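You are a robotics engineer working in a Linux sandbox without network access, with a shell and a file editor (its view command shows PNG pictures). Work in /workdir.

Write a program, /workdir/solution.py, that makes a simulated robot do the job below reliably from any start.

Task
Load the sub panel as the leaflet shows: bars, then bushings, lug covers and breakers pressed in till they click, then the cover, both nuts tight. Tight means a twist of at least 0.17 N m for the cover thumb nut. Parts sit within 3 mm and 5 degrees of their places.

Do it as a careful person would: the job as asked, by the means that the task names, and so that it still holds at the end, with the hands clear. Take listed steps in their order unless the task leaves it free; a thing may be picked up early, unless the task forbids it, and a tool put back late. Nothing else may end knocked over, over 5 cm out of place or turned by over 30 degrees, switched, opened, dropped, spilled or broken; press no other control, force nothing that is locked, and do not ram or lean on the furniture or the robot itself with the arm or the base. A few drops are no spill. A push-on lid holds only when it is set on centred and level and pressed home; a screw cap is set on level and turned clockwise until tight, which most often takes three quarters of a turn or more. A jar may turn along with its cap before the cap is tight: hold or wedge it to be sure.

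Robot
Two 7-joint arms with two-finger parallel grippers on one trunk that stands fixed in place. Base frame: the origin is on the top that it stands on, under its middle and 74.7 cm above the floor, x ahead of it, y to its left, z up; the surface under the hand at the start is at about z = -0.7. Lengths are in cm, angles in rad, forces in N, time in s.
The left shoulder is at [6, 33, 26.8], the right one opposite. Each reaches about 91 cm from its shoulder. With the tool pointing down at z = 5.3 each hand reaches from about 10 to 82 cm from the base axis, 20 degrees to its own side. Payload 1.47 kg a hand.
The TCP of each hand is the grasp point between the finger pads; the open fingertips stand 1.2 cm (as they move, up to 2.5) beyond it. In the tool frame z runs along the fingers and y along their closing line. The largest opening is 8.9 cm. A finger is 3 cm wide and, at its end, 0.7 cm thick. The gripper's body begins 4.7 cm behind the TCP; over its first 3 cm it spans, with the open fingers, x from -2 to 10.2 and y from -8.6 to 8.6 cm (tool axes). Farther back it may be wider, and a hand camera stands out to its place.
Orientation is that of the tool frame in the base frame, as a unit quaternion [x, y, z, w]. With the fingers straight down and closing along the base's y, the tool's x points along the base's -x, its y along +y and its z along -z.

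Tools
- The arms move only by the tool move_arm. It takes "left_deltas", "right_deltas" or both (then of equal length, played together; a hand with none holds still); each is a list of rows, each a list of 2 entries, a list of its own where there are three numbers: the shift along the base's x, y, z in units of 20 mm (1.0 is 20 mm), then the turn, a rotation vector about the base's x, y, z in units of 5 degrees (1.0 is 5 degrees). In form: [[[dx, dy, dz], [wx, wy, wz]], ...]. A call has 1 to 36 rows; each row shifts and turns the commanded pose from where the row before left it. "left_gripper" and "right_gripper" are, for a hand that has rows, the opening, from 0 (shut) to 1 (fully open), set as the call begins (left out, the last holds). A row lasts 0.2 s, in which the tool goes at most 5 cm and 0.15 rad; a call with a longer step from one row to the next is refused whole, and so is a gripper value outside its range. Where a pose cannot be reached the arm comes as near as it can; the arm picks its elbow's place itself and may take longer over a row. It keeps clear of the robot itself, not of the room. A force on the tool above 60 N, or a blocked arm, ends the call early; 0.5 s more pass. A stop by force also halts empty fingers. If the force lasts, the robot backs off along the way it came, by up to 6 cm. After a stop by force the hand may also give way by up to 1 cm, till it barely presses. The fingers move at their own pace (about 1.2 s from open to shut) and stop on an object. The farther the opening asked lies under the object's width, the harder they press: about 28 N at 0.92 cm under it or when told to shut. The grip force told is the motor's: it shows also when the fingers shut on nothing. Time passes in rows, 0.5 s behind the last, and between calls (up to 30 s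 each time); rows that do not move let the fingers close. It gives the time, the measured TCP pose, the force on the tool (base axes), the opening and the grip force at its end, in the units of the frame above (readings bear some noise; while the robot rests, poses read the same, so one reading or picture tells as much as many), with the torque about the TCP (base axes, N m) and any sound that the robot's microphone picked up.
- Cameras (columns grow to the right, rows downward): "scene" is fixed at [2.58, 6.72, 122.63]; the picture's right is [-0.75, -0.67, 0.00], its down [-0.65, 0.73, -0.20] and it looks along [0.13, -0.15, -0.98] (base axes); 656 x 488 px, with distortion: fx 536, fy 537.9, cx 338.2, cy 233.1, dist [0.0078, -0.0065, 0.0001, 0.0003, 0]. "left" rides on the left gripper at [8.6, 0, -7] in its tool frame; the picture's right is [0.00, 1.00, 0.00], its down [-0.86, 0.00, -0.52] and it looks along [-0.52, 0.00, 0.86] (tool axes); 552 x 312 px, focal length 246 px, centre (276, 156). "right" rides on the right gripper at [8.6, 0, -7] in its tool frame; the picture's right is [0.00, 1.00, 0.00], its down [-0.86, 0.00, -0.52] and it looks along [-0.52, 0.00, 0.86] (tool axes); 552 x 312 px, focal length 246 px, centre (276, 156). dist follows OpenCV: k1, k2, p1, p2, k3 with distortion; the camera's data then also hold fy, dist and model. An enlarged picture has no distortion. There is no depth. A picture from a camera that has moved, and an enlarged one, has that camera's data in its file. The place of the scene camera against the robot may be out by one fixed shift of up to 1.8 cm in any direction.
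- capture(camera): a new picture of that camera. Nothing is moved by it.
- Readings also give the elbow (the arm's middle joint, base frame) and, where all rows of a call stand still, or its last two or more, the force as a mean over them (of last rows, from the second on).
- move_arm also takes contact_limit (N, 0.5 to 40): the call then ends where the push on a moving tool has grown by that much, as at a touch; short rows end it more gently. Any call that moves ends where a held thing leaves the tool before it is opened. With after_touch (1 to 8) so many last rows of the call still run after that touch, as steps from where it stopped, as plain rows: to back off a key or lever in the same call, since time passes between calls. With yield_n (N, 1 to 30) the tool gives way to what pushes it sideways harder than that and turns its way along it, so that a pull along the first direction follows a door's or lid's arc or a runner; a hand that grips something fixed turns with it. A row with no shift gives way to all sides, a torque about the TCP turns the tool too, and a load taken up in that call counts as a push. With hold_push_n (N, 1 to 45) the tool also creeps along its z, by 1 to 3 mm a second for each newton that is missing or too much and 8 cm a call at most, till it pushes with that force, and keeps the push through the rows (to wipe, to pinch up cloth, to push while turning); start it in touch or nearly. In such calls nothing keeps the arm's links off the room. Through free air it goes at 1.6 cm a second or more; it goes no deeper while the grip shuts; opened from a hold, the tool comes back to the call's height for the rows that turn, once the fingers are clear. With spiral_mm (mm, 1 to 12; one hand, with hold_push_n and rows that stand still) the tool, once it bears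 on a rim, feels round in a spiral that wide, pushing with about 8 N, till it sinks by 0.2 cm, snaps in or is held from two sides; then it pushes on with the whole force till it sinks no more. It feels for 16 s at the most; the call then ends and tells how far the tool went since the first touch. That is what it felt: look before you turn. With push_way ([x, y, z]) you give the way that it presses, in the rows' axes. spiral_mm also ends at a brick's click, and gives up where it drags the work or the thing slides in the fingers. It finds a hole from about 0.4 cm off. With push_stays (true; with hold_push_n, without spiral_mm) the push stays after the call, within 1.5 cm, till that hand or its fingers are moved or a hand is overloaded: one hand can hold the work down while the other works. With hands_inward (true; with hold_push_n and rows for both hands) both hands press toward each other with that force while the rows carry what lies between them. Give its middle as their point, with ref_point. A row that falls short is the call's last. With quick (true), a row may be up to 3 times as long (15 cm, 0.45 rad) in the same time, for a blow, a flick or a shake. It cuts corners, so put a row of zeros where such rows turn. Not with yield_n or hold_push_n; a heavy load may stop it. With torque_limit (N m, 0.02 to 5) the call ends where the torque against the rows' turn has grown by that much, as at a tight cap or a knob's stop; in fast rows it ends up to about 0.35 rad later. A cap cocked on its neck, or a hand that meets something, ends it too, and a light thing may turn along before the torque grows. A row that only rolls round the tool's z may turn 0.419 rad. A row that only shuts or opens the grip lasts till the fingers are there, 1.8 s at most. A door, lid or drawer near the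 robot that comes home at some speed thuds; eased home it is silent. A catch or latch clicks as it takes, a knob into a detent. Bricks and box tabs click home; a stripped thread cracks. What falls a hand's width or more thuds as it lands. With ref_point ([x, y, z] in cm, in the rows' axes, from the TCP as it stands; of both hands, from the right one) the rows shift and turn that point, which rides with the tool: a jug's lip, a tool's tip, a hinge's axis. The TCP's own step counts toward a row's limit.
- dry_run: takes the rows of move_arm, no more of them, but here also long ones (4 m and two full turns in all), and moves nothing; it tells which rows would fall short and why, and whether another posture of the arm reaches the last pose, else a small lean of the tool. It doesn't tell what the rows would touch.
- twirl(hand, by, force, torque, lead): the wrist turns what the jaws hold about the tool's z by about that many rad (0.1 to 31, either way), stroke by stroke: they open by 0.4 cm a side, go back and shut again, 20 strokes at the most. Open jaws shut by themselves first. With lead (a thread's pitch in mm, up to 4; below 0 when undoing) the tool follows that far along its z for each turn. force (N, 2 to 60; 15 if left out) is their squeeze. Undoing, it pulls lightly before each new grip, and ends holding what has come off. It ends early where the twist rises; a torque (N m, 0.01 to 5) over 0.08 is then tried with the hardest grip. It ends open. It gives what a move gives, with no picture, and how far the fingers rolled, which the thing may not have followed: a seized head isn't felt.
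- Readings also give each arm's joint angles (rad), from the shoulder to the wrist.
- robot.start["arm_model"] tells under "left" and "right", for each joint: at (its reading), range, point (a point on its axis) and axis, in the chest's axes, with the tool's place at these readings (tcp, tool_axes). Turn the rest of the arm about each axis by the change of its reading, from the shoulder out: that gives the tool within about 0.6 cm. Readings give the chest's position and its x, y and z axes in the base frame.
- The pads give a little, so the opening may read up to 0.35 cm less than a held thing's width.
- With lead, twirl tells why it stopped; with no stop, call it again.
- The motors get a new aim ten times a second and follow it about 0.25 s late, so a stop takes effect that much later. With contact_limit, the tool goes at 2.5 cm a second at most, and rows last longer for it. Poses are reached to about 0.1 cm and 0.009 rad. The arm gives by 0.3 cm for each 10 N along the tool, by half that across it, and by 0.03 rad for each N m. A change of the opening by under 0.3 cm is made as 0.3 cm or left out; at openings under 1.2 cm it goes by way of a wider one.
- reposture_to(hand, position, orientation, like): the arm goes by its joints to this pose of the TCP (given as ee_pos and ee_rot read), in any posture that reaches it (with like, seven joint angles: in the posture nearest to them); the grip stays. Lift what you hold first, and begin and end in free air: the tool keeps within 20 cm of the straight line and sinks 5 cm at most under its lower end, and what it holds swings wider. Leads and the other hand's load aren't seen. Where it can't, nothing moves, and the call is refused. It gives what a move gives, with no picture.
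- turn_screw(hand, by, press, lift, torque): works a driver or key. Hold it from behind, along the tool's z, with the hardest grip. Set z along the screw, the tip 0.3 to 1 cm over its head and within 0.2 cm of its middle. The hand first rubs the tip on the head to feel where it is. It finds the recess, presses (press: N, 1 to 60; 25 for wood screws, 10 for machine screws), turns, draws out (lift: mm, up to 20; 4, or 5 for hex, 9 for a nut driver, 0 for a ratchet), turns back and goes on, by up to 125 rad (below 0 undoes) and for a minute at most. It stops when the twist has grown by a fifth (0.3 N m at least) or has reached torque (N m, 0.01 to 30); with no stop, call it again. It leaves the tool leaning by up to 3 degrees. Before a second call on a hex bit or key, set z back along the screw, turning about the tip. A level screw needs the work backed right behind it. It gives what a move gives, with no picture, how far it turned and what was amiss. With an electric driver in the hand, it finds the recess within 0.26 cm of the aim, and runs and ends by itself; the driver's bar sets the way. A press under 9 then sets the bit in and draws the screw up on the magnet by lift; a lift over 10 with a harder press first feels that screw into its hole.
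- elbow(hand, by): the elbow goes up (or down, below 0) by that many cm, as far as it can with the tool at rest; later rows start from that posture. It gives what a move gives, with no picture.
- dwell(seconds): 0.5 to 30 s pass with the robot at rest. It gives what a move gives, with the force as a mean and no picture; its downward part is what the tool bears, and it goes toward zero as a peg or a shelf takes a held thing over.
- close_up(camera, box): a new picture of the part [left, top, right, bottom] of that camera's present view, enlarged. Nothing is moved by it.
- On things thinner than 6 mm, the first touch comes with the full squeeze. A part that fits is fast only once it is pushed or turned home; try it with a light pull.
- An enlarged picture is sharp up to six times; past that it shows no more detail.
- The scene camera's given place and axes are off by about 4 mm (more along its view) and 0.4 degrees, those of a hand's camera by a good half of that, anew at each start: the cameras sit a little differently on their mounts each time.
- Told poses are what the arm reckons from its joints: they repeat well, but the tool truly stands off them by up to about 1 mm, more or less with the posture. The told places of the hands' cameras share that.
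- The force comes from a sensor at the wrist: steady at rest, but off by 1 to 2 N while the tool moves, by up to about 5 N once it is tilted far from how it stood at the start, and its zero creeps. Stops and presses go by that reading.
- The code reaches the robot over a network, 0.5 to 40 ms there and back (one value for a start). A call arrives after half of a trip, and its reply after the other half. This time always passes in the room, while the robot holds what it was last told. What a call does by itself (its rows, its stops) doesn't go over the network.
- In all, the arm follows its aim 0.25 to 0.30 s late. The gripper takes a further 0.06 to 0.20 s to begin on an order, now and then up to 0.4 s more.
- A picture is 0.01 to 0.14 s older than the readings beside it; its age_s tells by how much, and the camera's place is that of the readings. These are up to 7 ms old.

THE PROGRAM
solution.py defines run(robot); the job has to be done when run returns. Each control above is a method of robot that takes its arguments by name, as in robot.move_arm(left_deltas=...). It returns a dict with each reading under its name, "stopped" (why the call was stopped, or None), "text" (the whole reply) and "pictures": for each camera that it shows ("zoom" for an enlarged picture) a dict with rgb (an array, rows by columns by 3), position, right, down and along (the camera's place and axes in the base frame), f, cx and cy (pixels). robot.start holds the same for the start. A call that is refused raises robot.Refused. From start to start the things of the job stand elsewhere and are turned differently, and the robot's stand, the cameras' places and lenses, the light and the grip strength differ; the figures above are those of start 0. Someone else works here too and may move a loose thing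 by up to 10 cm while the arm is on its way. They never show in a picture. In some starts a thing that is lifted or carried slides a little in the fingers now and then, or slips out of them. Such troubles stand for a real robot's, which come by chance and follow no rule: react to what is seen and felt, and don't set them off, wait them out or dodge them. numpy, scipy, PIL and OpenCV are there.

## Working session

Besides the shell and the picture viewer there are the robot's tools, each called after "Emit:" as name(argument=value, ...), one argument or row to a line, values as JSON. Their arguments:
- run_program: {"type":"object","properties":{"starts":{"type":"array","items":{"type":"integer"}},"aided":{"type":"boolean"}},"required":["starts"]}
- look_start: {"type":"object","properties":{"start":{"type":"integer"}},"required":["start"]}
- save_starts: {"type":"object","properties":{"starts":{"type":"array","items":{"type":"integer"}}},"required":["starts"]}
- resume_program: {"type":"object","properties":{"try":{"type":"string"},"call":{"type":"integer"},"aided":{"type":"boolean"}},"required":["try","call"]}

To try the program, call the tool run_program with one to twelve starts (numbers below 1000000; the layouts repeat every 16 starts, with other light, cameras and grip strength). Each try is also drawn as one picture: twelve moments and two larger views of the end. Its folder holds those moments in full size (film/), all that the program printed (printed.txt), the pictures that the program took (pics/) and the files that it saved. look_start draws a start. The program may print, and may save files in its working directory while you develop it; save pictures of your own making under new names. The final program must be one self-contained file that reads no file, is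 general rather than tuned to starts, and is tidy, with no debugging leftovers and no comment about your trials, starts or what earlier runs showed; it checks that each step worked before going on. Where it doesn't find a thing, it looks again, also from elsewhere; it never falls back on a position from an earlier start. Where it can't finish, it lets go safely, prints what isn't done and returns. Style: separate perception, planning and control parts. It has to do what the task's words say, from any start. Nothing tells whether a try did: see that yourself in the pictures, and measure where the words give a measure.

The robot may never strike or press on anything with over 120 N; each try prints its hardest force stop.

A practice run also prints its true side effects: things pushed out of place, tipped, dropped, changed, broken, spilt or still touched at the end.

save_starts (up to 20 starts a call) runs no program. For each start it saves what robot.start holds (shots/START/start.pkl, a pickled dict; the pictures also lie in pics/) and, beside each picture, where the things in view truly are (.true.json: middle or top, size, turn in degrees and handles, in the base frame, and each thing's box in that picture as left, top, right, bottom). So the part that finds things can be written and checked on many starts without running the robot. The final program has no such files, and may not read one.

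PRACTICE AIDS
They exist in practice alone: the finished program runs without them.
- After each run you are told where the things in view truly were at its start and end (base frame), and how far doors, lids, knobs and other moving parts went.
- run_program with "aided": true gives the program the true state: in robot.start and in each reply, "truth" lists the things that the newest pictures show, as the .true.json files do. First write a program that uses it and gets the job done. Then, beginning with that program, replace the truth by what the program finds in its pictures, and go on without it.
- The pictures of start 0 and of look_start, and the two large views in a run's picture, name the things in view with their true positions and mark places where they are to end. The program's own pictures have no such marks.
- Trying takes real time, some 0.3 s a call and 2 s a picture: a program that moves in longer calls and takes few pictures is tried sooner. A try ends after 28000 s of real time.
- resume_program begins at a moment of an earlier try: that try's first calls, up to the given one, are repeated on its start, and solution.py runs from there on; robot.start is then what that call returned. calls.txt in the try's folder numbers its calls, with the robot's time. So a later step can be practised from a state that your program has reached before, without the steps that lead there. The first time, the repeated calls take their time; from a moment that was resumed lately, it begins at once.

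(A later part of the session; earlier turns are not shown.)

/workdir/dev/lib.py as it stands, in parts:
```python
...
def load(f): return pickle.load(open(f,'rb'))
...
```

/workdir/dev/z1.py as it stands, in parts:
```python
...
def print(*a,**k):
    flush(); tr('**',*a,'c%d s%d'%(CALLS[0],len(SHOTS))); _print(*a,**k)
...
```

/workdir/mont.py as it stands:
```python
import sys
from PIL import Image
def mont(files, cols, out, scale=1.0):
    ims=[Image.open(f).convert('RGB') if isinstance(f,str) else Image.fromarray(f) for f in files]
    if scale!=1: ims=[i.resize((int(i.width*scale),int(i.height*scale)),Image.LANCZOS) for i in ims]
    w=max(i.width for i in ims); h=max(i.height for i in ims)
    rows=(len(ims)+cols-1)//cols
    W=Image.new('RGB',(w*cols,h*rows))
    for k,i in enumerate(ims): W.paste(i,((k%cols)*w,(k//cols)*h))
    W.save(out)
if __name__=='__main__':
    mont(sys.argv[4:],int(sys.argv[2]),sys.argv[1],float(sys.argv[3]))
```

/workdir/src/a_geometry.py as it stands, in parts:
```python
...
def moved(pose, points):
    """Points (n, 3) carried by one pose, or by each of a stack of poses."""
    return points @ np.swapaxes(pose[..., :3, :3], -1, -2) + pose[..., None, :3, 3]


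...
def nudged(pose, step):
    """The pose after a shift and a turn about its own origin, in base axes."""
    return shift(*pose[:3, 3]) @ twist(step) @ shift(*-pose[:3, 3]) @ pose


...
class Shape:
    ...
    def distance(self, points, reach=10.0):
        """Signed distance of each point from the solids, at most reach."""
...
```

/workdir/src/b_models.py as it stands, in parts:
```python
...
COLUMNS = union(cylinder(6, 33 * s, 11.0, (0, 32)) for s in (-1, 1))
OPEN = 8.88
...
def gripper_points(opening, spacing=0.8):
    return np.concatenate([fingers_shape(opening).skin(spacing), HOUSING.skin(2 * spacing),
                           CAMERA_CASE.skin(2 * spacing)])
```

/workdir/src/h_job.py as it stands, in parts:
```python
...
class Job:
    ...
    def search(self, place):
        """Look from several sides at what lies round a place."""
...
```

```bash
cd /workdir && cat src/c1_vision.py; cat dev/harness.py dev/lib.py dev/rv.py dev/sh.py
```

```text
# =============================================================================
# Perception: pictures, and models fitted to their edges
# =============================================================================

class Lens:
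    """What is learnt of one camera: how it sits on its hand, and how it shows colours."""

    def __init__(self):
        self.fix = np.eye(4)
        self.table, self.grey = np.array([-0.15, -0.25]), np.zeros(2)

    @property
    def contrast(self):
        return length(self.table - self.grey)

    def learn_colours(self, views):
        """Most of what shows over the work area is either green table or grey."""
        area = np.stack(np.meshgrid(np.arange(15, 60), np.arange(-50, 50), 0), -1).reshape(-1, 3)
        colours = np.concatenate([v.colours(area[v.sees(area)]) for v in views
                                  if v.lens is self and v.sees(area).any()])
        tints = tint(colours[(colours.max(1) > 40) & (colours.max(1) < 240)])
        is_table = tints.sum(1) < np.percentile(tints.sum(1), 60)
        for _ in range(5):
            self.table, self.grey = (np.median(tints[k], axis=0) for k in (is_table, ~is_table))
            is_table = length(tints - self.table) < length(tints - self.grey)


class View:
    """A picture from a hand's camera, and where it was taken from."""

    def __init__(self, shot, lens, tool, opening):
        self.rgb, self.lens, self.tool = shot["rgb"], lens, tool
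        self.told = shift(*shot["position"])
        axes = np.transpose([shot["right"], shot["down"], shot["along"]])
        self.told[:3, :3] = Rotation.from_matrix(axes).as_matrix()
        self.focal, self.centre = shot["f"], np.array([shot["cx"], shot["cy"]]) - 0.5
        self.fingers = fingers_shape(opening).grown(0.15).at(tool)

    @property
    def camera(self):
        return self.told @ self.lens.fix

    @property
    def eye(self):
        return self.camera[:3, 3]

    @cached_property
    def smooth(self):
        return cv2.GaussianBlur(self.rgb.astype(np.float32), (0, 0), 0.8)

    @cached_property
    def grain(self):
        """The slope that a faint edge has to beat."""
        return 2.5 * float(np.median(length(self.smooth[::3, 2:] - self.smooth[::3, :-2]))) + 2

    @cached_property
    def edge_field(self):
        """For each pixel the direction across its edge, as a vector of twice the angle."""
        dx, dy = (cv2.Sobel(self.smooth, -1, *order) / 4 for order in ((1, 0), (0, 1)))
        xx, yy, xy = ((a * b).sum(2) for a, b in ((dx, dx), (dy, dy), (dx, dy)))
        return np.dstack([xx - yy, 2 * xy]) / (xx + yy + 2 * self.grain ** 2)[..., None]

    def blurred_edges(self, width):
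        return cv2.GaussianBlur(self.edge_field, (0, 0), width) * max(1, 0.8 * width)

    def project(self, points):
        camera = self.camera
        local = (points - camera[:3, 3]) @ camera[:3, :3]
        return self.centre + self.focal * local[..., :2] / np.maximum(local[..., 2:], 1e-3)

    def rays(self, pixels):
        local = (pixels - self.centre) / self.focal
        return np.concatenate([local, np.ones_like(local[..., :1])], -1) @ self.camera[:3, :3].T

    def on_level(self, pixels, height):
        """The points at that height which the pixels show."""
        rays = self.rays(pixels)
        return self.eye + rays * (height - self.eye[2]) / np.minimum(rays[..., 2:], -1e-3)

    def scale(self, point):
        """Pixels to the cm at a point."""
        return self.focal / max(1.0, (point - self.eye) @ self.camera[:3, 2])

    def frames(self, pixels, border=3):
        return ((pixels > border) & (pixels < np.array(self.rgb.shape[1::-1]) - border - 1)).all(-1)

    def sees(self, points, blockers=Shape()):
        seen = self.frames(self.project(points))
        seen[seen] = ~(self.fingers + blockers).hides(self.eye, points[seen])
        return seen

    def colours(self, points):
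        return sample(self.rgb, self.project(points)[None])[0].astype(float)

    def covered(self, shape):
        """A mask of the pixels that the solids cover."""
        mask, camera = np.zeros(self.rgb.shape[:2], np.uint8), self.camera
        for k, half in enumerate(shape.halves):
            points = shape[k].skin(max(half.min(), half.max() / 4))
            points = points[(points - camera[:3, 3]) @ camera[:3, 2] > 2]
            if len(points):
                cv2.fillConvexPoly(mask, cv2.convexHull(np.int32(self.project(points))), 1)
        return mask.astype(bool)

    @cached_property
    def bare_colour(self):
        """The colour of the bare table here, or None if too little of it shows."""
        colours = self.smooth[::3, ::3].reshape(-1, 3)
        bare = length(tint(colours) - self.lens.table) < 0.3 * self.lens.contrast
        return np.median(colours[bare], axis=0) if bare.mean() > 0.03 else None

    @cached_property
    def clutter(self):
        """0 where the picture shows bare table, 1 where it shows anything else."""
        if self.bare_colour is None:
            return np.ones(self.rgb.shape[:2], np.float32)
        off = length(tint(self.smooth) - tint(self.bare_colour)) / self.lens.contrast
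        dark = 1 - 2 * self.smooth[..., 1] / self.bare_colour[1]
        robot = self.covered(self.fingers + MAST + COLUMNS)
        return np.maximum.reduce([2.5 * off - 0.6, 3 * dark - 0.7, robot]).clip(0, 1).astype("f4")

    def likeness(self, points, paint):
        """From 0 to 1, how much each point looks like the paint."""
        hue, saturation, lightness = PAINTS[paint]
        colours = self.colours(points)
        balanced = np.float32(colours / np.exp(np.insert(self.lens.grey, 1, 0)))
        hues, saturations, _ = cv2.cvtColor(balanced[None], cv2.COLOR_RGB2HSV)[0].T
        chroma = saturations * np.exp(1j * np.radians(hues - hue))
        off = np.hypot((chroma.real - saturation) / (0.11 + 0.12 * saturation), chroma.imag / 0.11)
        if self.bare_colour is not None:
            light = np.log((colours.max(1) + 1) / self.bare_colour[1])
            off = np.hypot(off, (np.maximum(light, -0.8) - lightness) / 0.5)
        return np.exp(-off ** 2 / 2) * sample(self.clutter, self.project(points)[None])[0]


def tint(rgb):
    """Red and blue against green, on a scale that brightness does not change."""
    logs = np.log(rgb + 6.0)
    return logs[..., ::2] - logs[..., 1:2]


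def sample(image, pixels):
    """The image between its pixels, at an array (rows, columns, 2) of places."""
    return cv2.remap(image, pixels.astype(np.float32), None, cv2.INTER_LINEAR,
                     borderMode=cv2.BORDER_REPLICATE)


def edge_normals(view, points, tangents):
    """Where edge points show in the view, and the direction across each edge."""
    pixels = view.project(points)
    along = view.project(points + 0.05 * tangents) - pixels
    along /= length(along)[..., None] + 1e-9
    return pixels, along[..., ::-1] * (1, -1)


def visible_edges(view, shape, pose, blockers, spacing):
    """Edge points and their directions, in the shape's frame, that the view shows."""
    points, tangents = shape.outline(moved(inverse(pose), view.eye[None])[0], spacing)
    seen = view.sees(moved(pose, points), blockers)
    return points[seen], tangents[seen]


def nearest_edges(view, pixels, normals, reach):
    """How far along its normal the likeliest edge lies from each pixel, and how clear it is."""
    steps = np.arange(-int(2 * reach) - 3, int(2 * reach) + 4) / 2
    line = pixels[:, None] + steps[:, None] * normals[:, None]
    aside = normals[:, None, ::-1] * (1.5, -1.5)
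    profile = sum(sample(view.smooth, line + k * aside) for k in (-1, 0, 1)) / 3
    slope = length(profile[:, 4:] - profile[:, :-4])
    before, here, after = slope[:, :-2], slope[:, 1:-1], slope[:, 2:]
    clear = np.where((here >= before) & (here > after), here ** 2 / (here ** 2 + view.grain ** 2), 0)
    best = np.argmax(clear * here ** 0.3 * np.exp(-(steps[3:-3] / reach) ** 2), axis=1)
    before, here, after, clear = (a[np.arange(len(best)), best] for a in (before, here, after, clear))
    between = 0.25 * (after - before) / np.maximum(2 * here - before - after, 1e-6)
    return steps[3:-3][best] + np.clip(between, -0.25, 0.25), clear


def edge_equations(view, pose, points, tangents, reach):
    """For each edge point: its miss in pixels, its weight, and how pose and lens move it."""
    placed, camera = moved(pose, points), view.camera
    pixels, normals = edge_normals(view, placed, tangents @ pose[:3, :3].T)
    misses, clear = nearest_edges(view, pixels, normals, reach)
    local = (placed - camera[:3, 3]) @ camera[:3, :3]
    across = np.concatenate([normals, -(normals * local[:, :2] / local[:, 2:]).sum(1)[:, None]], 1)
    across *= view.focal / local[:, 2:]
    pull = across @ camera[:3, :3].T
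    by_pose = np.concatenate([pull, np.cross(placed - pose[:3, 3], pull)], 1)
    by_lens = -np.concatenate([across, np.cross(local, across)], 1)
    return misses, clear, by_pose, by_lens


def robust_step(slopes, misses, weights, reach, drift, leeway):
    """The step that explains the misses best, where going far beyond the leeway costs."""
    step, stiffness = np.zeros(len(leeway)), 1 / np.maximum(leeway, 1e-5) ** 2
    for width in (reach, reach / 2, reach / 3):
        trust = weights / (1 + ((misses - slopes @ step) / width) ** 2) ** 2
        normal = slopes.T @ (slopes * trust[:, None]) + np.diag(stiffness)
        step = np.linalg.solve(normal, slopes.T @ (trust * misses) - stiffness * drift)
    return step


def fit(shape, pose, views, leeway, blockers=Shape(), reach=0.4, spacing=0.3, frame=SAME):
    """Draw a pose onto the edges in the views, from up to about reach cm away.

    The leeway tells how far it may go along and about each axis of the frame.
    Gives the pose and the share of its edges that the views bear out.
    """
    prior, support, axes = pose, 0.0, np.kron(np.eye(2), frame[:3, :3])
    for stage, share in enumerate((1, 0.7, 0.5, 0.35, 0.25, 0.15, 0.1)):
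        if stage in (0, 3):
            edges = [(v, *visible_edges(v, shape, pose, blockers, spacing)) for v in views]
            edges = [e for e in edges if len(e[1]) > 3]
        if not edges:
            return pose, 0.0
        scales = np.array([view.scale(pose[:3, 3]) for view, _, _ in edges])
        reaches = np.maximum(1.5, max(0.04, share * reach) * scales)
        rows = [edge_equations(v, pose, p, t, r) for (v, p, t), r in zip(edges, reaches)]
        misses, clear, slopes, _ = map(np.concatenate, zip(*rows))
        pose = nudged(pose, axes @ robust_step(slopes @ axes, misses, clear, np.mean(reaches),
                                               gap(prior, pose) @ axes, np.array(leeway, float)))
        allowed = np.repeat(np.maximum(1.3, 0.045 * scales), [len(p) for _, p, _ in edges])
        support = float(np.mean(clear * (np.abs(misses) < allowed)))
    return pose, support


def edge_evidence(shape, poses, views, blockers=Shape(), blur=0.15, spacing=0.5):
    """How well the views bear out each edge point, at each of many poses near the first."""
    evidence = [np.zeros((len(poses), 1))]
    for view in views:
        points, tangents = visible_edges(view, shape, poses[0], blockers, spacing)
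        if len(points) < 4:
            continue
        doubled = view.blurred_edges(round(max(0.6, blur * view.scale(poses[0][:3, 3])), 1))
        pixels, n = edge_normals(view, moved(poses, points),
                                 tangents @ np.swapaxes(poses[:, :3, :3], 1, 2))
        found = sample(doubled, pixels)
        evidence.append((found[..., 0] * (n[..., 0] ** 2 - n[..., 1] ** 2)
                         + found[..., 1] * 2 * n[..., 0] * n[..., 1]) * view.frames(pixels))
    return np.hstack(evidence)


def search(shape, pose, views, scatter, blockers=Shape(), blur=0.3, spacing=0.5, frame=SAME):
    """The best pose among random ones about a guess, drawn ever closer."""
    guesses, axes = pose[None], np.kron(np.eye(2), frame[:3, :3])
    for share in (1, 0.4, 0.15):
        steps = (RANDOM.uniform(-share, share, (700, 6)) * scatter) @ axes.T
        steps[0] = 0
        poses = guesses[np.arange(len(steps)) % len(guesses)].copy()
        poses[:, :3, :3] = Rotation.from_rotvec(steps[:, 3:]).as_matrix() @ poses[:, :3, :3]
        poses[:, :3, 3] += steps[:, :3]
        scores = edge_evidence(shape, poses, views, blockers, blur * share ** 0.5, spacing).sum(1)
        guesses = poses[np.argsort(-scores)[:6]]
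    return guesses[0]


def pad_edges(view):
    """The edges of the open fingers' pads that the view shows, in the tool's frame."""
    points, tangents = PADS.outline(moved(inverse(view.tool), view.eye[None])[0], 0.6)
    seen = view.frames(view.project(moved(view.tool, points))) & (points[:, 2] > -2.4)
    return points[seen], tangents[seen]


def calibrate(pose, stations):
    """Fit the panel's pose together with the way each camera sits on its hand.

    Each station holds the views from one posture, in which the arm may be a little off.
    The panel shows how a camera is turned; the open fingers beside it show where it is.
    """
    fits = [fit(PANEL, search(PANEL, pose, views, (0.8, 0.8, 0.8, 0, 0, 0.015), blur=0.4, spacing=1.2),
                views, (1, 1, 1, 0.1, 0.1, 0.1), spacing=0.8) for views in stations]
    stations = [views for views, (_, support) in zip(stations, fits) if support > 0.5]
    if len(stations) < 4:
        raise Trouble("the panel does not show clearly")
    offsets = np.array([gap(pose, seen)[:3] for seen, support in fits if support > 0.5])
    lenses = list(dict.fromkeys(views[0].lens for views in stations))
    leeway = np.array([9, 9, 9, 0, 0, 1] + [0.3, 0.3, 0.3, 0.01, 0.01, 0.01] * len(lenses)
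                      + [0.05] * offsets.size)

    def equations(view, owner, edges, reach, station=None):
        misses, clear, by_pose, by_lens = edge_equations(
            view, owner, *edges, max(1.5, reach * view.scale(owner[:3, 3])))
        slopes = ([by_pose * (station is not None)] + [by_lens * (k is view.lens) for k in lenses]
                  + [by_pose[:, :3] * (k == station) for k in range(len(stations))])
        return np.hstack(slopes), misses, clear

    for stage, reach in enumerate((0.3, 0.25, 0.4, 0.3, 0.2, 0.15, 0.1, 0.1)):
        rows = []
        for station, views in enumerate(stations):
            seen = shift(*offsets[station]) @ pose
            for view in views:
                edges, pads = visible_edges(view, PANEL, seen, Shape(), 0.6), pad_edges(view)
                if len(edges[0]) > 3:
                    rows.append(equations(view, seen, edges, reach, station))
                if len(pads[0]) > 3 and stage > 1:
                    rows.append(equations(view, view.tool, pads, reach))
        drift = np.concatenate([np.zeros(6), *(gap(SAME, k.fix) for k in lenses), *offsets])
        step = robust_step(*map(np.concatenate, zip(*rows)), 25 * reach, drift, leeway)
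        pose, offsets = nudged(pose, step[:6]), offsets + step[-offsets.size:].reshape(-1, 3)
        for lens, change in zip(lenses, step[6:-offsets.size].reshape(-1, 6)):
            lens.fix = lens.fix @ twist(change)
    return pose


# ---- dev harness
import pickle, time, os, re
np.set_printoptions(precision=2,suppress=True,linewidth=170)
K={s.kind.name:s.kind for s in SEATS}
SHOTS=[]; CALLS=[0]; VERBOSE=[False]; LOGF=[]
_vinit=View.__init__
def _rec(self,shot,lens,tool,opening):
    _vinit(self,shot,lens,tool,opening); self.number=len(SHOTS)
    SHOTS.append(dict(shot=dict(shot),fix=lens.fix,table=lens.table,grey=lens.grey,tool=tool,opening=opening,call=CALLS[0]))
View.__init__=_rec
_call=Rig.call
def _logged(self,tool,**a):
    try: r=_call(self,tool,**a)
    except Trouble as e:
        CALLS[0]+=1; LOGF.append('%d %s %s\n   %s'%(CALLS[0],tool,{k:v for k,v in a.items() if 'deltas' not in k},self.reading.get('text','')+'\nstopped RAISED '+str(e))); raise
    CALLS[0]+=1
    LOGF.append('%d %s %s\n   %s'%(CALLS[0],tool,{k:v for k,v in a.items() if 'deltas' not in k},r['text']))
    return r
Rig.call=_logged
def p6(T): return np.r_[T[:3,3],np.degrees(Rotation.from_matrix(T[:3,:3]).as_rotvec())]
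def state(job):
    S=job.scene
    return dict(start={k:v for k,v in START[0].items() if k!='pictures'},lens={h.name:vars(h.lens) for h in job.hands},table=S.table,top=vars(S.top),panel=S.panel,
      fixtures=vars(S.fixtures),strays=vars(S.strays),parts=[(p.kind.name,p.pose,p.seated) for p in S.parts],call=CALLS[0])
def checkpoint(job,name):
    pickle.dump(state(job),open('ck_%s.pkl'%name,'wb')); print('checkpoint',name,'call',CALLS[0],'t %.0f'%job.rig.reading['time'])
START=[None]
def begin(robot,ck=None):
    if ck is None:
        START[0]=robot.start; return Job(robot)
    d=pickle.load(open(ck,'rb')); now=robot.start; START[0]=d['start']
    class Proxy:
        start=d['start']
        def __getattr__(s,n): return getattr(robot,n)
    job=Job(Proxy()); CALLS[0]=d['call']
    job.rig.reading=now if 'left_ee_pos' in now else robot.dwell(seconds=0.5)
    for h in job.hands: vars(h.lens).update(d['lens'][h.name])
    S=job.scene; S.table,S.top,S.panel=d['table'],Shape(**d['top']),d['panel']
    S.fixtures=Shape(**d['fixtures']); S.strays=Shape(**d['strays']); S.parts[:]=[Part(K[n],T,s) for n,T,s in d['parts']]
    return job
def finish(first=0):
    pickle.dump(SHOTS[first:],open('shots.pkl','wb')); open('log.txt','w').write('\n'.join(LOGF))
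def brief(job,hand,tag=''):
    r=job.rig.reading; t=r['text']
    print(tag,'F',np.array(r[hand.name+'_wrist_force']),'open',r[hand.name+'_opening'],'stop:',r['stopped'],'| sound:',r.get('sound'))
import sys,glob,pickle,time,json
sys.path.insert(0,'/workdir'); sys.path.insert(0,'/workdir/dev')
for _f in sorted(glob.glob('/workdir/src/[a-z]*.py')):
    exec(compile(open(_f).read(),_f,'exec'),globals())
from mont import mont
np.set_printoptions(precision=3,suppress=True,linewidth=170)
def load(f): return pickle.load(open(f,'rb'))
def tool_of(st,h):
    T=shift(*st[h+'_ee_pos']); T[:3,:3]=Rotation.from_quat(st[h+'_ee_rot']).as_matrix(); return T
def views_of(L,fixes):
    out=[]
    for p in L:
        h=p['cam']; v=View(p,fixes[h],tool_of(p['st'],h),p['st'][h+'_opening']); v.tag=p.get('tag'); v.hand=h; v.st=p['st']; out.append(v)
    return out
def overlay(v,items,blockers=Shape(),s=2,spacing=0.25,crop=None):
    im=cv2.resize(v.rgb,None,fx=s,fy=s,interpolation=cv2.INTER_CUBIC)
    for shape,pose in items:
        p,t=visible_edges(v,shape,pose,blockers,spacing)
        if not len(p): continue
        uv,n=edge_normals(v,moved(pose,p),t@pose[:3,:3].T)
        m,c=nearest_edges(v,uv,n,2)
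        for q,mm,cc in zip(uv,m,c):
            x,y=((q+0.5)*s-0.5).round().astype(int)
            cv2.circle(im,(int(x),int(y)),1,(0,255,0) if abs(mm)<1 and cc>0.5 else (255,0,255),-1)
    return im
def p6(T): return np.r_[T[:3,3],np.degrees(Rotation.from_matrix(T[:3,:3]).as_rotvec())]

def survey(s):
    fx={'left':Lens(),'right':Lens()}
    V=views_of(load(f'/workdir/data/survey{s}.pkl'),fx)
    for l in fx.values(): l.learn_colours([v for v in V if v.tag=='survey'])
    tr={(t['name'],tuple(t['centre'])):t for v in V for t in v.st.get('truth',[])}
    return V,fx,list(tr.values())
def shots(run):
    out=[]; import re
    hands={int(a):b for a,b in re.findall(r"\n(\d+) (?:close_up|capture) \{'camera': '(\w+)'",'\n'+open(glob.glob(f'/workdir/runs/{run}*/log.txt')[0]).read())}
    for d in load(glob.glob(f'/workdir/runs/{run}*/shots.pkl')[0]):
        l=Lens(); l.fix,l.table,l.grey=d['fix'],d['table'],d['grey']; v=View(d['shot'],l,d['tool'],d['opening']); v.call=d['call']; v.opening=d['opening']; v.hand=hands.get(d['call']); v.truth=d.get('truth',[]); v.d=d; v.number=len(out); out.append(v)
    return out
K={s.kind.name:s.kind for s in SEATS}
def scene_ck(f):
    d=load(f); S=Scene(d['table'],Shape(**d['top']),d['panel'],Shape(**d['fixtures']),Shape(**d['strays']),[Part(K[n],T,s) for n,T,s in d['parts']]); return S
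def rect(v,pose,z,xr,yr,ppc=60):
    x,y=np.meshgrid(np.arange(*xr,1/ppc),np.arange(yr[1],yr[0],-1/ppc))
    return sample(v.rgb,v.project(moved(pose,np.stack([x,y,0*x+z],-1).reshape(-1,3))).reshape(*x.shape,2))
from lib import *
def review_of(run,n):
    f=glob.glob(f'/workdir/runs/{run}*/rv_{n}.pkl')[0]; d=load(f); S=scene_ck(f); V=shots(run); 
    lens={}
    for h,l in d['lens'].items():
        lens[h]=Lens(); vars(lens[h]).update(l)
    views=[V[i] for i in d['views']]
    for v in views: v.lens=lens[v.hand]
    return S,views,Shape(**d['area'])
from lib import *
V=shots(sys.argv[1]); D=load(glob.glob(f'/workdir/runs/{sys.argv[1]}*/shots.pkl')[0]); ims=[]
for i in map(int,sys.argv[2:]):
    items=[(PANEL if n=='panel' else K[n].shape,T) for n,T in D[i].get('fits',[])]
    im=overlay(V[i],items,union(s.at(T) for s,T in items if s is not PANEL).grown(-0.03),1,0.2); cv2.putText(im,str(i),(4,14),0,0.5,(255,255,0),1); ims.append(im)
while len(ims)%min(3,len(ims)): ims.append(ims[0]*0)
c=min(3,len(ims)); cv2.imwrite('/workdir/pics/a.png',np.vstack([np.hstack(ims[k:k+c]) for k in range(0,len(ims),c)])[...,::-1])
```

```bash
cd /workdir && tail -40 solution.py; cat > dev/r.py <<'E'
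from lib import *
P=load('/workdir/runs/041_start16/probe.pkl')
print(len(P))
for p in P:
    t=p['r']['text']
    print(p['flip'],p['pitch'],p['op'],p['roll'],t[:230].replace('\n',' | '))
E
cd dev && python3 r.py | cut -c1-260 | head -60
```

```text
      fixtures=vars(S.fixtures),strays=vars(S.strays),parts=[(p.kind.name,p.pose,p.seated) for p in S.parts],call=CALLS[0])
def checkpoint(job,name):
    pickle.dump(state(job),open('ck_%s.pkl'%name,'wb')); print('checkpoint',name,'call',CALLS[0],'t %.0f'%job.rig.reading['time'])
START=[None]
def begin(robot,ck=None):
    if ck is None:
        START[0]=robot.start; return Job(robot)
    d=pickle.load(open(ck,'rb')); now=robot.start; START[0]=d['start']
    class Proxy:
        start=d['start']
        def __getattr__(s,n): return getattr(robot,n)
    job=Job(Proxy()); CALLS[0]=d['call']
    job.rig.reading=now if 'left_ee_pos' in now else robot.dwell(seconds=0.5)
    for h in job.hands: vars(h.lens).update(d['lens'][h.name])
    S=job.scene; S.table,S.top,S.panel=d['table'],Shape(**d['top']),d['panel']
    S.fixtures=Shape(**d['fixtures']); S.strays=Shape(**d['strays']); S.parts[:]=[Part(K[n],T,s) for n,T,s in d['parts']]
    return job
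def finish(first=0):
    pickle.dump(SHOTS[first:],open('shots.pkl','wb')); open('log.txt','w').write('\n'.join(LOGF))
def brief(job,hand,tag=''):
    r=job.rig.reading; t=r['text']
    print(tag,'F',np.array(r[hand.name+'_wrist_force']),'open',r[hand.name+'_opening'],'stop:',r['stopped'],'| sound:',r.get('sound'))
def run(robot):
    job=begin(robot); S=job.scene; S.strays = box((-10, 90), 120, (-5, 11)) + box((49, 90), 120, (0, 28)); hand=job.rig.hands['left']; out=[]
    for flip in (0,1):
      for pitch in (0,20,45):
        d=np.array([0.8,-0.6,0]); base=shift(*(np.array([6,33,24])+d*(24 if flip else 30)))@turn('z',np.degrees(np.arctan2(d[1],d[0])))@turn('y',180+pitch)
        poses=np.array([base@turn('z',a) for a in range(0,360,90)]); q,o=hand.chain.postures_for(poses)
        ok=(np.abs(q[:,4])>1.5)==flip; q=q[ok]
        if not len(q): print('none',flip,pitch); continue
        q=q[np.argmin(np.abs(q[:,6])+np.abs(q[:,2]))]
        try: job.skills.go(hand,q)
        except Trouble as e: print(flip,pitch,e); continue
        for op in (OPEN,3.0) if pitch==0 else (OPEN,):
          hand.set_opening(op)
          for roll in range(-150,151,15 if op>5 else 75):
            T=hand.pose; steps=[np.r_[0,0,-20,T[:3,2]*np.radians(roll)]]+[np.r_[-d*0.8,0,0,0]]*34
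            rows=[[(s[:3]/2).tolist(),(np.degrees(s[3:])/5).tolist()] for s in steps]
            r=robot.dry_run(left_deltas=rows); out.append(dict(flip=flip,pitch=pitch,op=op,roll=roll,T=T,q=hand.posture,steps=steps,r={k:v for k,v in r.items() if k not in('pictures','truth')}))
    pickle.dump(out,open('probe.pkl','wb')); print(str(out[0]['r'])[:700])
94
0 0 8.88 -150 left hand would fall short: row 15, 16, 17, 18, 19, 20, 21, 22, 23, 24, 25, 26, 27, 28, 29, 30, 31, 32, 33, 34, 35 (row 15: joint 4, 7 at its end (1 is at the shoulder); short by 0.6 cm and 0.0 rad; no clear posture reaches the la
0 0 8.88 -135 left hand would fall short: row 16, 17, 18, 19, 20, 21, 22, 23, 24, 25, 26, 27, 28, 29, 30, 31, 32, 33, 34, 35 (row 16: the arm would meet the robot's body; short by 0.8 cm and 0.0 rad; no clear posture reaches the last pose from 
0 0 8.88 -120 left hand would fall short: row 18, 19, 20, 21, 22, 23, 24, 25, 26, 27, 28, 29, 30, 31, 32, 33, 34, 35 (row 18: joint 2, 4 at its end (1 is at the shoulder); short by 0.7 cm and 0.0 rad; no clear posture reaches the last pose from
0 0 8.88 -105 left hand would fall short: row 18, 19, 20, 21, 22, 23, 24, 25, 26, 27, 28, 29, 30, 31, 32, 33, 34, 35 (row 18: joint 2, 4 at its end (1 is at the shoulder); short by 0.7 cm and 0.0 rad; no clear posture reaches the last pose from
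0 0 8.88 -90 left hand would fall short: row 18, 19, 20, 21, 22, 23, 24, 25, 26, 27, 28, 29, 30, 31, 32, 33, 34, 35 (row 18: joint 2, 4 at its end (1 is at the shoulder); short by 0.7 cm and 0.0 rad; no clear posture reaches the last pose from
0 0 8.88 -75 left hand would fall short: row 18, 19, 20, 21, 22, 23, 24, 25, 26, 27, 28, 29, 30, 31, 32, 33, 34, 35 (row 18: joint 2, 4 at its end (1 is at the shoulder); short by 0.7 cm and 0.0 rad; no clear posture reaches the last pose from
0 0 8.88 -60 left hand would fall short: row 18, 19, 20, 21, 22, 23, 24, 25, 26, 27, 28, 29, 30, 31, 32, 33, 34, 35 (row 18: joint 2, 4 at its end (1 is at the shoulder); short by 0.8 cm and 0.0 rad; no clear posture reaches the last pose from
0 0 8.88 -45 left hand would fall short: row 18, 19, 20, 21, 22, 23, 24, 25, 26, 27, 28, 29, 30, 31, 32, 33, 34, 35 (row 18: joint 2, 4 at its end (1 is at the shoulder); short by 0.8 cm and 0.0 rad; no clear posture reaches the last pose from
0 0 8.88 -30 left hand would fall short: row 18, 19, 20, 21, 22, 23, 24, 25, 26, 27, 28, 29, 30, 31, 32, 33, 34, 35 (row 18: joint 2, 4 at its end (1 is at the shoulder); short by 0.8 cm and 0.0 rad; no clear posture reaches the last pose from
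0 0 8.88 -15 left hand would fall short: row 18, 19, 20, 21, 22, 23, 24, 25, 26, 27, 28, 29, 30, 31, 32, 33, 34, 35 (row 18: joint 2, 4 at its end (1 is at the shoulder); short by 0.8 cm and 0.0 rad; no clear posture reaches the last pose from
0 0 8.88 0 left hand would fall short: row 18, 19, 20, 21, 22, 23, 24, 25, 26, 27, 28, 29, 30, 31, 32, 33, 34, 35 (row 18: joint 2, 4 at its end (1 is at the shoulder); short by 0.8 cm and 0.0 rad; no clear posture reaches the last pose from
0 0 8.88 15 left hand would fall short: row 18, 19, 20, 21, 22, 23, 24, 25, 26, 27, 28, 29, 30, 31, 32, 33, 34, 35 (row 18: joint 2, 4 at its end (1 is at the shoulder); short by 0.8 cm and 0.0 rad; no clear posture reaches the last pose from
0 0 8.88 30 left hand would fall short: row 18, 19, 20, 21, 22, 23, 24, 25, 26, 27, 28, 29, 30, 31, 32, 33, 34, 35 (row 18: joint 2, 4 at its end (1 is at the shoulder); short by 0.8 cm and 0.0 rad; no clear posture reaches the last pose from
0 0 8.88 45 left hand would fall short: row 18, 19, 20, 21, 22, 23, 24, 25, 26, 27, 28, 29, 30, 31, 32, 33, 34, 35 (row 18: joint 2, 4 at its end (1 is at the shoulder); short by 0.8 cm and 0.0 rad; no clear posture reaches the last pose from
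0 0 8.88 60 left hand would fall short: row 18, 19, 20, 21, 22, 23, 24, 25, 26, 27, 28, 29, 30, 31, 32, 33, 34, 35 (row 18: joint 2, 4 at its end (1 is at the shoulder); short by 0.7 cm and 0.0 rad; no clear posture reaches the last pose from
0 0 8.88 75 left hand would fall short: row 18, 19, 20, 21, 22, 23, 24, 25, 26, 27, 28, 29, 30, 31, 32, 33, 34, 35 (row 18: joint 2, 4 at its end (1 is at the shoulder); short by 0.7 cm and 0.0 rad; no clear posture reaches the last pose from
0 0 8.88 90 left hand would fall short: row 18, 19, 20, 21, 22, 23, 24, 25, 26, 27, 28, 29, 30, 31, 32, 33, 34, 35 (row 18: joint 2, 4 at its end (1 is at the shoulder); short by 0.7 cm and 0.0 rad; no clear posture reaches the last pose from
0 0 8.88 105 left hand would fall short: row 18, 19, 20, 21, 22, 23, 24, 25, 26, 27, 28, 29, 30, 31, 32, 33, 34, 35 (row 18: joint 2, 4 at its end (1 is at the shoulder); short by 0.7 cm and 0.0 rad; no clear posture reaches the last pose from
0 0 8.88 120 left hand would fall short: row 18, 19, 20, 21, 22, 23, 24, 25, 26, 27, 28, 29, 30, 31, 32, 33, 34, 35 (row 18: joint 2, 4 at its end (1 is at the shoulder); short by 0.7 cm and 0.0 rad; no clear posture reaches the last pose from
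0 0 8.88 135 left hand would fall short: row 18, 19, 20, 21, 22, 23, 24, 25, 26, 27, 28, 29, 30, 31, 32, 33, 34, 35 (row 18: joint 4 at its end (1 is at the shoulder); short by 0.7 cm and 0.0 rad; no clear posture reaches the last pose from he
0 0 8.88 150 left hand would fall short: row 18, 19, 20, 21, 22, 23, 24, 25, 26, 27, 28, 29, 30, 31, 32, 33, 34, 35 (row 18: joint 4 at its end (1 is at the shoulder); short by 0.7 cm and 0.0 rad; no clear posture reaches the last pose from he
0 0 3.0 -150 left hand would fall short: row 15, 16, 17, 18, 19, 20, 21, 22, 23, 24, 25, 26, 27, 28, 29, 30, 31, 32, 33, 34, 35 (row 15: joint 4, 7 at its end (1 is at the shoulder); short by 0.6 cm and 0.0 rad; no clear posture reaches the la
0 0 3.0 -75 left hand would fall short: row 18, 19, 20, 21, 22, 23, 24, 25, 26, 27, 28, 29, 30, 31, 32, 33, 34, 35 (row 18: joint 2, 4 at its end (1 is at the shoulder); short by 0.7 cm and 0.0 rad; no clear posture reaches the last pose from
0 0 3.0 0 left hand would fall short: row 18, 19, 20, 21, 22, 23, 24, 25, 26, 27, 28, 29, 30, 31, 32, 33, 34, 35 (row 18: joint 2, 4 at its end (1 is at the shoulder); short by 0.8 cm and 0.0 rad; no clear posture reaches the last pose from
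0 0 3.0 75 left hand would fall short: row 18, 19, 20, 21, 22, 23, 24, 25, 26, 27, 28, 29, 30, 31, 32, 33, 34, 35 (row 18: joint 2, 4 at its end (1 is at the shoulder); short by 0.7 cm and 0.0 rad; no clear posture reaches the last pose from
0 0 3.0 150 left hand would fall short: row 18, 19, 20, 21, 22, 23, 24, 25, 26, 27, 28, 29, 30, 31, 32, 33, 34, 35 (row 18: joint 4 at its end (1 is at the shoulder); short by 0.7 cm and 0.0 rad; no clear posture reaches the last pose from he
0 20 8.88 -150 left hand would fall short: row 24, 25, 26, 27, 28, 29, 30, 31, 32, 33, 34, 35 (row 24: the arm would meet the robot's body; short by 0.7 cm and 0.0 rad; no clear posture reaches the last pose from here)
0 20 8.88 -135 left hand would fall short: row 24, 25, 26, 27, 28, 29, 30, 31, 32, 33, 34, 35 (row 24: the arm would meet the robot's body; short by 0.3 cm and 0.0 rad; no clear posture reaches the last pose from here)
0 20 8.88 -120 left hand would fall short: row 23, 24, 25, 26, 27, 28, 29, 30, 31, 32, 33, 34, 35 (row 23: the arm would meet the robot's body; short by 0.6 cm and 0.0 rad; no clear posture reaches the last pose from here)
0 20 8.88 -105 left hand would fall short: row 23, 24, 25, 26, 27, 28, 29, 30, 31, 32, 33, 34, 35 (row 23: the arm would meet the robot's body; short by 1.0 cm and 0.0 rad; no clear posture reaches the last pose from here)
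0 20 8.88 -90 left hand would fall short: row 22, 23, 24, 25, 26, 27, 28, 29, 30, 31, 32, 33, 34, 35 (row 22: the arm would meet the robot's body; short by 0.5 cm and 0.0 rad; no clear posture reaches the last pose from here)
0 20 8.88 -75 left hand would fall short: row 22, 23, 24, 25, 26, 27, 28, 29, 30, 31, 32, 33, 34, 35 (row 22: the arm would meet the robot's body; short by 0.4 cm and 0.0 rad; no clear posture reaches the last pose from here)
0 20 8.88 -60 left hand would fall short: row 23, 24, 25, 26, 27, 28, 29, 30, 31, 32, 33, 34, 35 (row 23: the arm would meet the robot's body; short by 0.9 cm and 0.0 rad; no clear posture reaches the last pose from here)
0 20 8.88 -45 left hand would fall short: row 23, 24, 25, 26, 27, 28, 29, 30, 31, 32, 33, 34, 35 (row 23: the arm would meet the robot's body; short by 0.3 cm and 0.0 rad; no clear posture reaches the last pose from here)
0 20 8.88 -30 left hand would fall short: row 25, 26, 27, 28, 29, 30, 31, 32, 33, 34, 35 (row 25: the arm would meet the robot's body; short by 0.8 cm and 0.0 rad; no clear posture reaches the last pose from here)
0 20 8.88 -15 left hand would fall short: row 25, 26, 27, 28, 29, 30, 31, 32, 33, 34, 35 (row 25: the arm would meet the robot's body; short by 0.7 cm and 0.0 rad; no clear posture reaches the last pose from here)
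0 20 8.88 0 left hand would fall short: row 28, 29, 30, 31, 32, 33, 34, 35 (row 28: the arm would meet the robot's body; short by 0.9 cm and 0.0 rad; no clear posture reaches the last pose from here)
0 20 8.88 15 left hand would fall short: row 28, 29, 30, 31, 32, 33, 34, 35 (row 28: the arm would meet the robot's body; short by 1.0 cm and 0.0 rad; no clear posture reaches the last pose from here)
0 20 8.88 30 left hand would fall short: row 25, 26, 27, 28, 29, 30, 31, 32, 33, 34, 35 (row 25: joint 4 at its end (1 is at the shoulder); short by 0.7 cm and 0.0 rad; no clear posture reaches the last pose from here)
0 20 8.88 45 left hand would fall short: row 24, 25, 26, 27, 28, 29, 30, 31, 32, 33, 34, 35 (row 24: the arm would meet the robot's body; short by 0.3 cm and 0.0 rad; no clear posture reaches the last pose from here)
0 20 8.88 60 left hand would fall short: row 23, 24, 25, 26, 27, 28, 29, 30, 31, 32, 33, 34, 35 (row 23: the arm would meet the robot's body; short by 0.6 cm and 0.0 rad; no clear posture reaches the last pose from here)
0 20 8.88 75 left hand would fall short: row 23, 24, 25, 26, 27, 28, 29, 30, 31, 32, 33, 34, 35 (row 23: the arm would meet the robot's body; short by 1.0 cm and 0.0 rad; no clear posture reaches the last pose from here)
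0 20 8.88 90 left hand would fall short: row 22, 23, 24, 25, 26, 27, 28, 29, 30, 31, 32, 33, 34, 35 (row 22: the arm would meet the robot's body; short by 0.5 cm and 0.0 rad; no clear posture reaches the last pose from here)
0 20 8.88 105 left hand would fall short: row 22, 23, 24, 25, 26, 27, 28, 29, 30, 31, 32, 33, 34, 35 (row 22: the arm would meet the robot's body; short by 0.4 cm and 0.0 rad; no clear posture reaches the last pose from here)
0 20 8.88 120 left hand would fall short: row 23, 24, 25, 26, 27, 28, 29, 30, 31, 32, 33, 34, 35 (row 23: the arm would meet the robot's body; short by 0.9 cm and 0.0 rad; no clear posture reaches the last pose from here)
0 20 8.88 135 left hand would fall short: row 23, 24, 25, 26, 27, 28, 29, 30, 31, 32, 33, 34, 35 (row 23: the arm would meet the robot's body; short by 0.3 cm and 0.0 rad; no clear posture reaches the last pose from here)
0 20 8.88 150 left hand would fall short: row 25, 26, 27, 28, 29, 30, 31, 32, 33, 34, 35 (row 25: the arm would meet the robot's body; short by 0.7 cm and 0.0 rad; no clear posture reaches the last pose from here)
0 45 8.88 -150 left hand would fall short: row 27, 28, 29, 30, 31, 32, 33, 34, 35 (row 27: the arm would meet the robot's body; short by 0.8 cm and 0.0 rad; no clear posture reaches the last pose from here)
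0 45 8.88 -135 left hand would fall short: row 25, 26, 27, 28, 29, 30, 31, 32, 33, 34, 35 (row 25: the arm would meet the robot's body; short by 0.4 cm and 0.0 rad; no clear posture reaches the last pose from here)
0 45 8.88 -120 left hand would fall short: row 24, 25, 26, 27, 28, 29, 30, 31, 32, 33, 34, 35 (row 24: the arm would meet the robot's body; short by 0.6 cm and 0.0 rad; no clear posture reaches the last pose from here)
0 45 8.88 -105 left hand would fall short: row 24, 25, 26, 27, 28, 29, 30, 31, 32, 33, 34, 35 (row 24: the arm would meet the robot's body; short by 1.0 cm and 0.0 rad; no clear posture reaches the last pose from here)
0 45 8.88 -90 left hand would fall short: row 24, 25, 26, 27, 28, 29, 30, 31, 32, 33, 34, 35 (row 24: the arm would meet the robot's body; short by 0.9 cm and 0.0 rad; no clear posture reaches the last pose from here)
0 45 8.88 -75 left hand would fall short: row 24, 25, 26, 27, 28, 29, 30, 31, 32, 33, 34, 35 (row 24: the arm would meet the robot's body; short by 1.0 cm and 0.0 rad; no clear posture reaches the last pose from here)
0 45 8.88 -60 left hand would fall short: row 24, 25, 26, 27, 28, 29, 30, 31, 32, 33, 34, 35 (row 24: the arm would meet the robot's body; short by 1.0 cm and 0.0 rad; no clear posture reaches the last pose from here)
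0 45 8.88 -45 left hand would fall short: row 24, 25, 26, 27, 28, 29, 30, 31, 32, 33, 34, 35 (row 24: the arm would meet the robot's body; short by 0.4 cm and 0.0 rad; no clear posture reaches the last pose from here)
0 45 8.88 -30 left hand would fall short: row 26, 27, 28, 29, 30, 31, 32, 33, 34, 35 (row 26: the arm would meet the robot's body; short by 1.1 cm and 0.0 rad; no clear posture reaches the last pose from here)
0 45 8.88 -15 left hand would fall short: row 27, 28, 29, 30, 31, 32, 33, 34, 35 (row 27: the arm would meet the robot's body; short by 0.9 cm and 0.0 rad; no clear posture reaches the last pose from here)
0 45 8.88 0 left hand would fall short: row 28, 29, 30, 31, 32, 33, 34, 35 (row 28: the arm would meet the robot's body; short by 0.6 cm and 0.0 rad; no clear posture reaches the last pose from here)
0 45 8.88 15 left hand would fall short: row 29, 30, 31, 32, 33, 34, 35 (row 29: the arm would meet the robot's body; short by 1.0 cm and 0.0 rad; no clear posture reaches the last pose from here)
```

```bash
cd /workdir/dev && cat > r.py <<'E'
from lib import *
import re
P=load('/workdir/runs/041_start16/probe.pkl')
G=gripper_points(OPEN,0.4)
for p in P:
    t=p['r']['text']; m=re.search(r'\(row (\d+): (.*?); short by ([\d.]+)',t)
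    if not m or 'body' not in m[2]: continue
    n=int(m[1]); T=p['T']; out=[]
    for k,s in enumerate(p['steps'][:n]):
        T=nudged(T,s)
        if k>=n-2:
            d=COLUMNS.distance(moved(T,G)); i=d.argmin(); out.append('%.2f'%d[i]); pt=G[i]; h=moved(T,G)[i,2]
    print(p['flip'],p['pitch'],p['op'],p['roll'],n,out,pt.round(1),'h%.1f'%h,m[3])
E
python3 r.py
```

```text
0 0 8.88 -135 16 ['6.67', '6.02'] [11.1 -1.3 -8.6] h12.7 0.8
0 20 8.88 -150 24 ['1.62', '0.96'] [ 9.8 -1.3 -6.5] h13.2 0.7
0 20 8.88 -135 24 ['2.48', '1.73'] [ 1.5 -5.2  1.2] h4.5 0.3
0 20 8.88 -120 23 ['2.47', '1.68'] [ 1.5 -5.2  1.2] h4.7 0.6
0 20 8.88 -105 23 ['1.92', '1.13'] [ 1.3 -7.8 -4.5] h10.9 1.0
0 20 8.88 -90 22 ['2.53', '1.73'] [-0.  -8.7 -6.5] h13.1 0.5
0 20 8.88 -75 22 ['2.72', '1.93'] [-1.3 -7.8 -4.5] h10.9 0.4
0 20 8.88 -60 23 ['2.48', '1.70'] [-1.5 -5.2  1.2] h4.7 0.9
0 20 8.88 -45 23 ['3.26', '2.50'] [-1.5 -5.2  1.2] h4.5 0.3
0 20 8.88 -30 25 ['2.93', '2.23'] [-1.5 -5.2  1.2] h4.2 0.8
0 20 8.88 -15 25 ['3.19', '2.39'] [-5.7 -1.7 -7.8] h13.4 0.7
0 20 8.88 0 28 ['1.03', '0.23'] [-5.7  0.3 -7.8] h13.3 0.9
0 20 8.88 15 28 ['0.79', '-0.01'] [-5.7  1.7 -7.8] h13.4 1.0
0 20 8.88 45 24 ['2.48', '1.73'] [-1.5  5.2  1.2] h4.5 0.3
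0 20 8.88 60 23 ['2.47', '1.68'] [-1.5  5.2  1.2] h4.7 0.6
0 20 8.88 75 23 ['1.92', '1.13'] [-1.3  7.8 -4.5] h10.9 1.0
0 20 8.88 90 22 ['2.53', '1.73'] [ 0.   8.7 -6.5] h13.1 0.5
0 20 8.88 105 22 ['2.72', '1.93'] [ 1.3  7.8 -4.5] h10.9 0.4
0 20 8.88 120 23 ['2.48', '1.70'] [1.5 5.2 1.2] h4.7 0.9
0 20 8.88 135 23 ['3.26', '2.50'] [1.5 5.2 1.2] h4.5 0.3
0 20 8.88 150 25 ['0.95', '0.32'] [ 9.8  1.3 -6.5] h13.2 0.7
0 45 8.88 -150 27 ['1.87', '1.15'] [ 1.5 -4.4  1.2] h5.6 0.8
0 45 8.88 -135 25 ['2.37', '1.62'] [ 1.5 -5.2  1.2] h6.5 0.4
0 45 8.88 -120 24 ['2.47', '1.68'] [ 1.5 -5.2  1.2] h6.8 0.6
0 45 8.88 -105 24 ['2.26', '1.46'] [ 1.5 -5.2  1.2] h6.9 1.0
0 45 8.88 -90 24 ['2.40', '1.60'] [-0.  -5.2  1.2] h6.8 0.9
0 45 8.88 -75 24 ['2.26', '1.46'] [-1.5 -5.2  1.2] h6.9 1.0
0 45 8.88 -60 24 ['2.47', '1.69'] [-1.5 -5.2  1.2] h6.8 1.0
0 45 8.88 -45 24 ['3.13', '2.38'] [-1.5 -5.2  1.2] h6.5 0.4
0 45 8.88 -30 26 ['2.60', '1.87'] [-1.5 -4.4  1.2] h5.6 1.1
0 45 8.88 -15 27 ['2.81', '2.11'] [-1.5 -4.4  1.2] h4.9 0.9
0 45 8.88 0 28 ['3.05', '2.38'] [-1.5 -4.4  1.2] h4.2 0.6
0 45 8.88 15 29 ['1.44', '0.79'] [-1.5  4.4  1.2] h5.0 1.0
0 45 8.88 30 27 ['1.87', '1.15'] [-1.5  4.4  1.2] h5.6 0.8
0 45 8.88 45 25 ['2.37', '1.62'] [-1.5  5.2  1.2] h6.5 0.5
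0 45 8.88 60 24 ['2.47', '1.68'] [-1.5  5.2  1.2] h6.8 0.6
0 45 8.88 75 24 ['2.26', '1.46'] [-1.5  5.2  1.2] h6.9 1.0
0 45 8.88 90 24 ['2.40', '1.60'] [0.  5.2 1.2] h6.8 0.9
0 45 8.88 105 24 ['2.26', '1.46'] [1.5 5.2 1.2] h6.9 1.0
0 45 8.88 120 24 ['2.47', '1.69'] [1.5 5.2 1.2] h6.8 1.0
0 45 8.88 135 24 ['3.13', '2.38'] [1.5 5.2 1.2] h6.5 0.4
0 45 8.88 150 26 ['2.60', '1.87'] [1.5 4.4 1.2] h5.6 1.1
1 0 8.88 -150 16 ['1.69', '0.90'] [-5.7  1.7 -7.8] h11.8 0.4
1 0 8.88 -135 17 ['0.53', '-0.25'] [-3.5  5.2 -8. ] h12.0 0.7
1 0 8.88 -120 15 ['1.37', '0.65'] [-1.3  7.8 -4.5] h8.6 1.0
1 0 8.88 -105 13 ['1.33', '0.55'] [-0.7  8.7 -6.5] h10.6 1.0
1 0 8.88 -90 12 ['1.81', '1.01'] [ 0.   8.7 -6.5] h10.6 0.6
1 0 8.88 -75 12 ['2.08', '1.29'] [ 0.7  8.7 -6.5] h10.6 0.5
1 0 8.88 -60 13 ['2.71', '2.00'] [ 0.7  8.7 -6.5] h10.6 0.4
1 0 8.88 -45 16 ['1.30', '0.51'] [ 3.5  5.2 -8. ] h12.0 1.0
1 0 8.88 -30 14 ['0.64', '0.13'] [11.1  1.3 -8.6] h12.7 1.0
1 0 8.88 -15 10 ['1.30', '0.53'] [11.1  1.3 -8.6] h12.7 0.4
1 0 8.88 0 10 ['1.05', '0.25'] [11.1  0.  -8.6] h12.7 1.0
1 0 8.88 15 10 ['1.27', '0.49'] [11.1 -1.3 -8.6] h12.7 0.8
1 0 8.88 30 12 ['1.74', '1.12'] [11.1 -1.3 -8.6] h12.7 0.6
1 0 8.88 45 16 ['1.32', '0.53'] [ 3.5 -5.2 -8. ] h12.0 0.7
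1 0 8.88 60 14 ['2.07', '1.37'] [ 1.3 -7.8 -4.5] h8.6 0.3
1 0 8.88 75 13 ['1.33', '0.55'] [ 0.7 -8.7 -6.5] h10.6 1.0
1 0 8.88 90 12 ['1.81', '1.01'] [-0.  -8.7 -6.5] h10.6 0.6
1 0 8.88 105 12 ['2.08', '1.29'] [-0.7 -8.7 -6.5] h10.6 0.5
1 0 8.88 120 13 ['2.71', '2.00'] [-0.7 -8.7 -6.5] h10.6 0.3
1 0 8.88 135 15 ['2.09', '1.30'] [-3.5 -5.2 -8. ] h12.0 0.6
1 0 8.88 150 17 ['0.93', '0.15'] [-5.7 -1.7 -7.8] h11.8 0.8
1 0 3.0 -150 16 ['1.69', '0.90'] [-5.7  1.7 -7.8] h11.8 0.4
1 0 3.0 -75 14 ['0.52', '-0.25'] [ 0.7  8.7 -6.5] h10.6 1.0
1 0 3.0 0 10 ['1.05', '0.25'] [11.1  0.  -8.6] h12.7 1.0
1 0 3.0 75 14 ['0.55', '-0.21'] [ 0.7 -8.7 -6.5] h10.6 0.7
1 0 3.0 150 17 ['0.93', '0.15'] [-5.7 -1.7 -7.8] h11.8 0.8
```

```bash
cd /workdir/runs && grep -h -o "[a-z]* hand out of reach.*" 0[34]*/log.txt | sed 's/[0-9.]\+/N/g' | sort | uniq -c | sort -rn | cut -c1-300 | head -20; grep -c "out of reach" 040*/log.txt; grep -h "RAISED" 040*/log.txt | sed 's/[0-9.]\+/N/g' | sort | uniq -c | sort -rn | cut -c1-260 | head
```

```text
     12 left hand out of reach, approached as far as the arm can: row N (row N: the arm would meet the robot's body; short by N cm and N rad)
      2 right hand out of reach, approached as far as the arm can: row N (row N: the arm would meet the robot's body; short by N cm and N rad)
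040_start18/log.txt:4
040_start20/log.txt:0
040_start21/log.txt:8
040_start22/log.txt:1
040_start23/log.txt:0
040_start24/log.txt:1
040_start25/log.txt:0
040_start26/log.txt:0
     28 stopped RAISED reposture_to was refused: it found no way there; nothing moved
     17 stopped RAISED the part slipped out of the fingers
```

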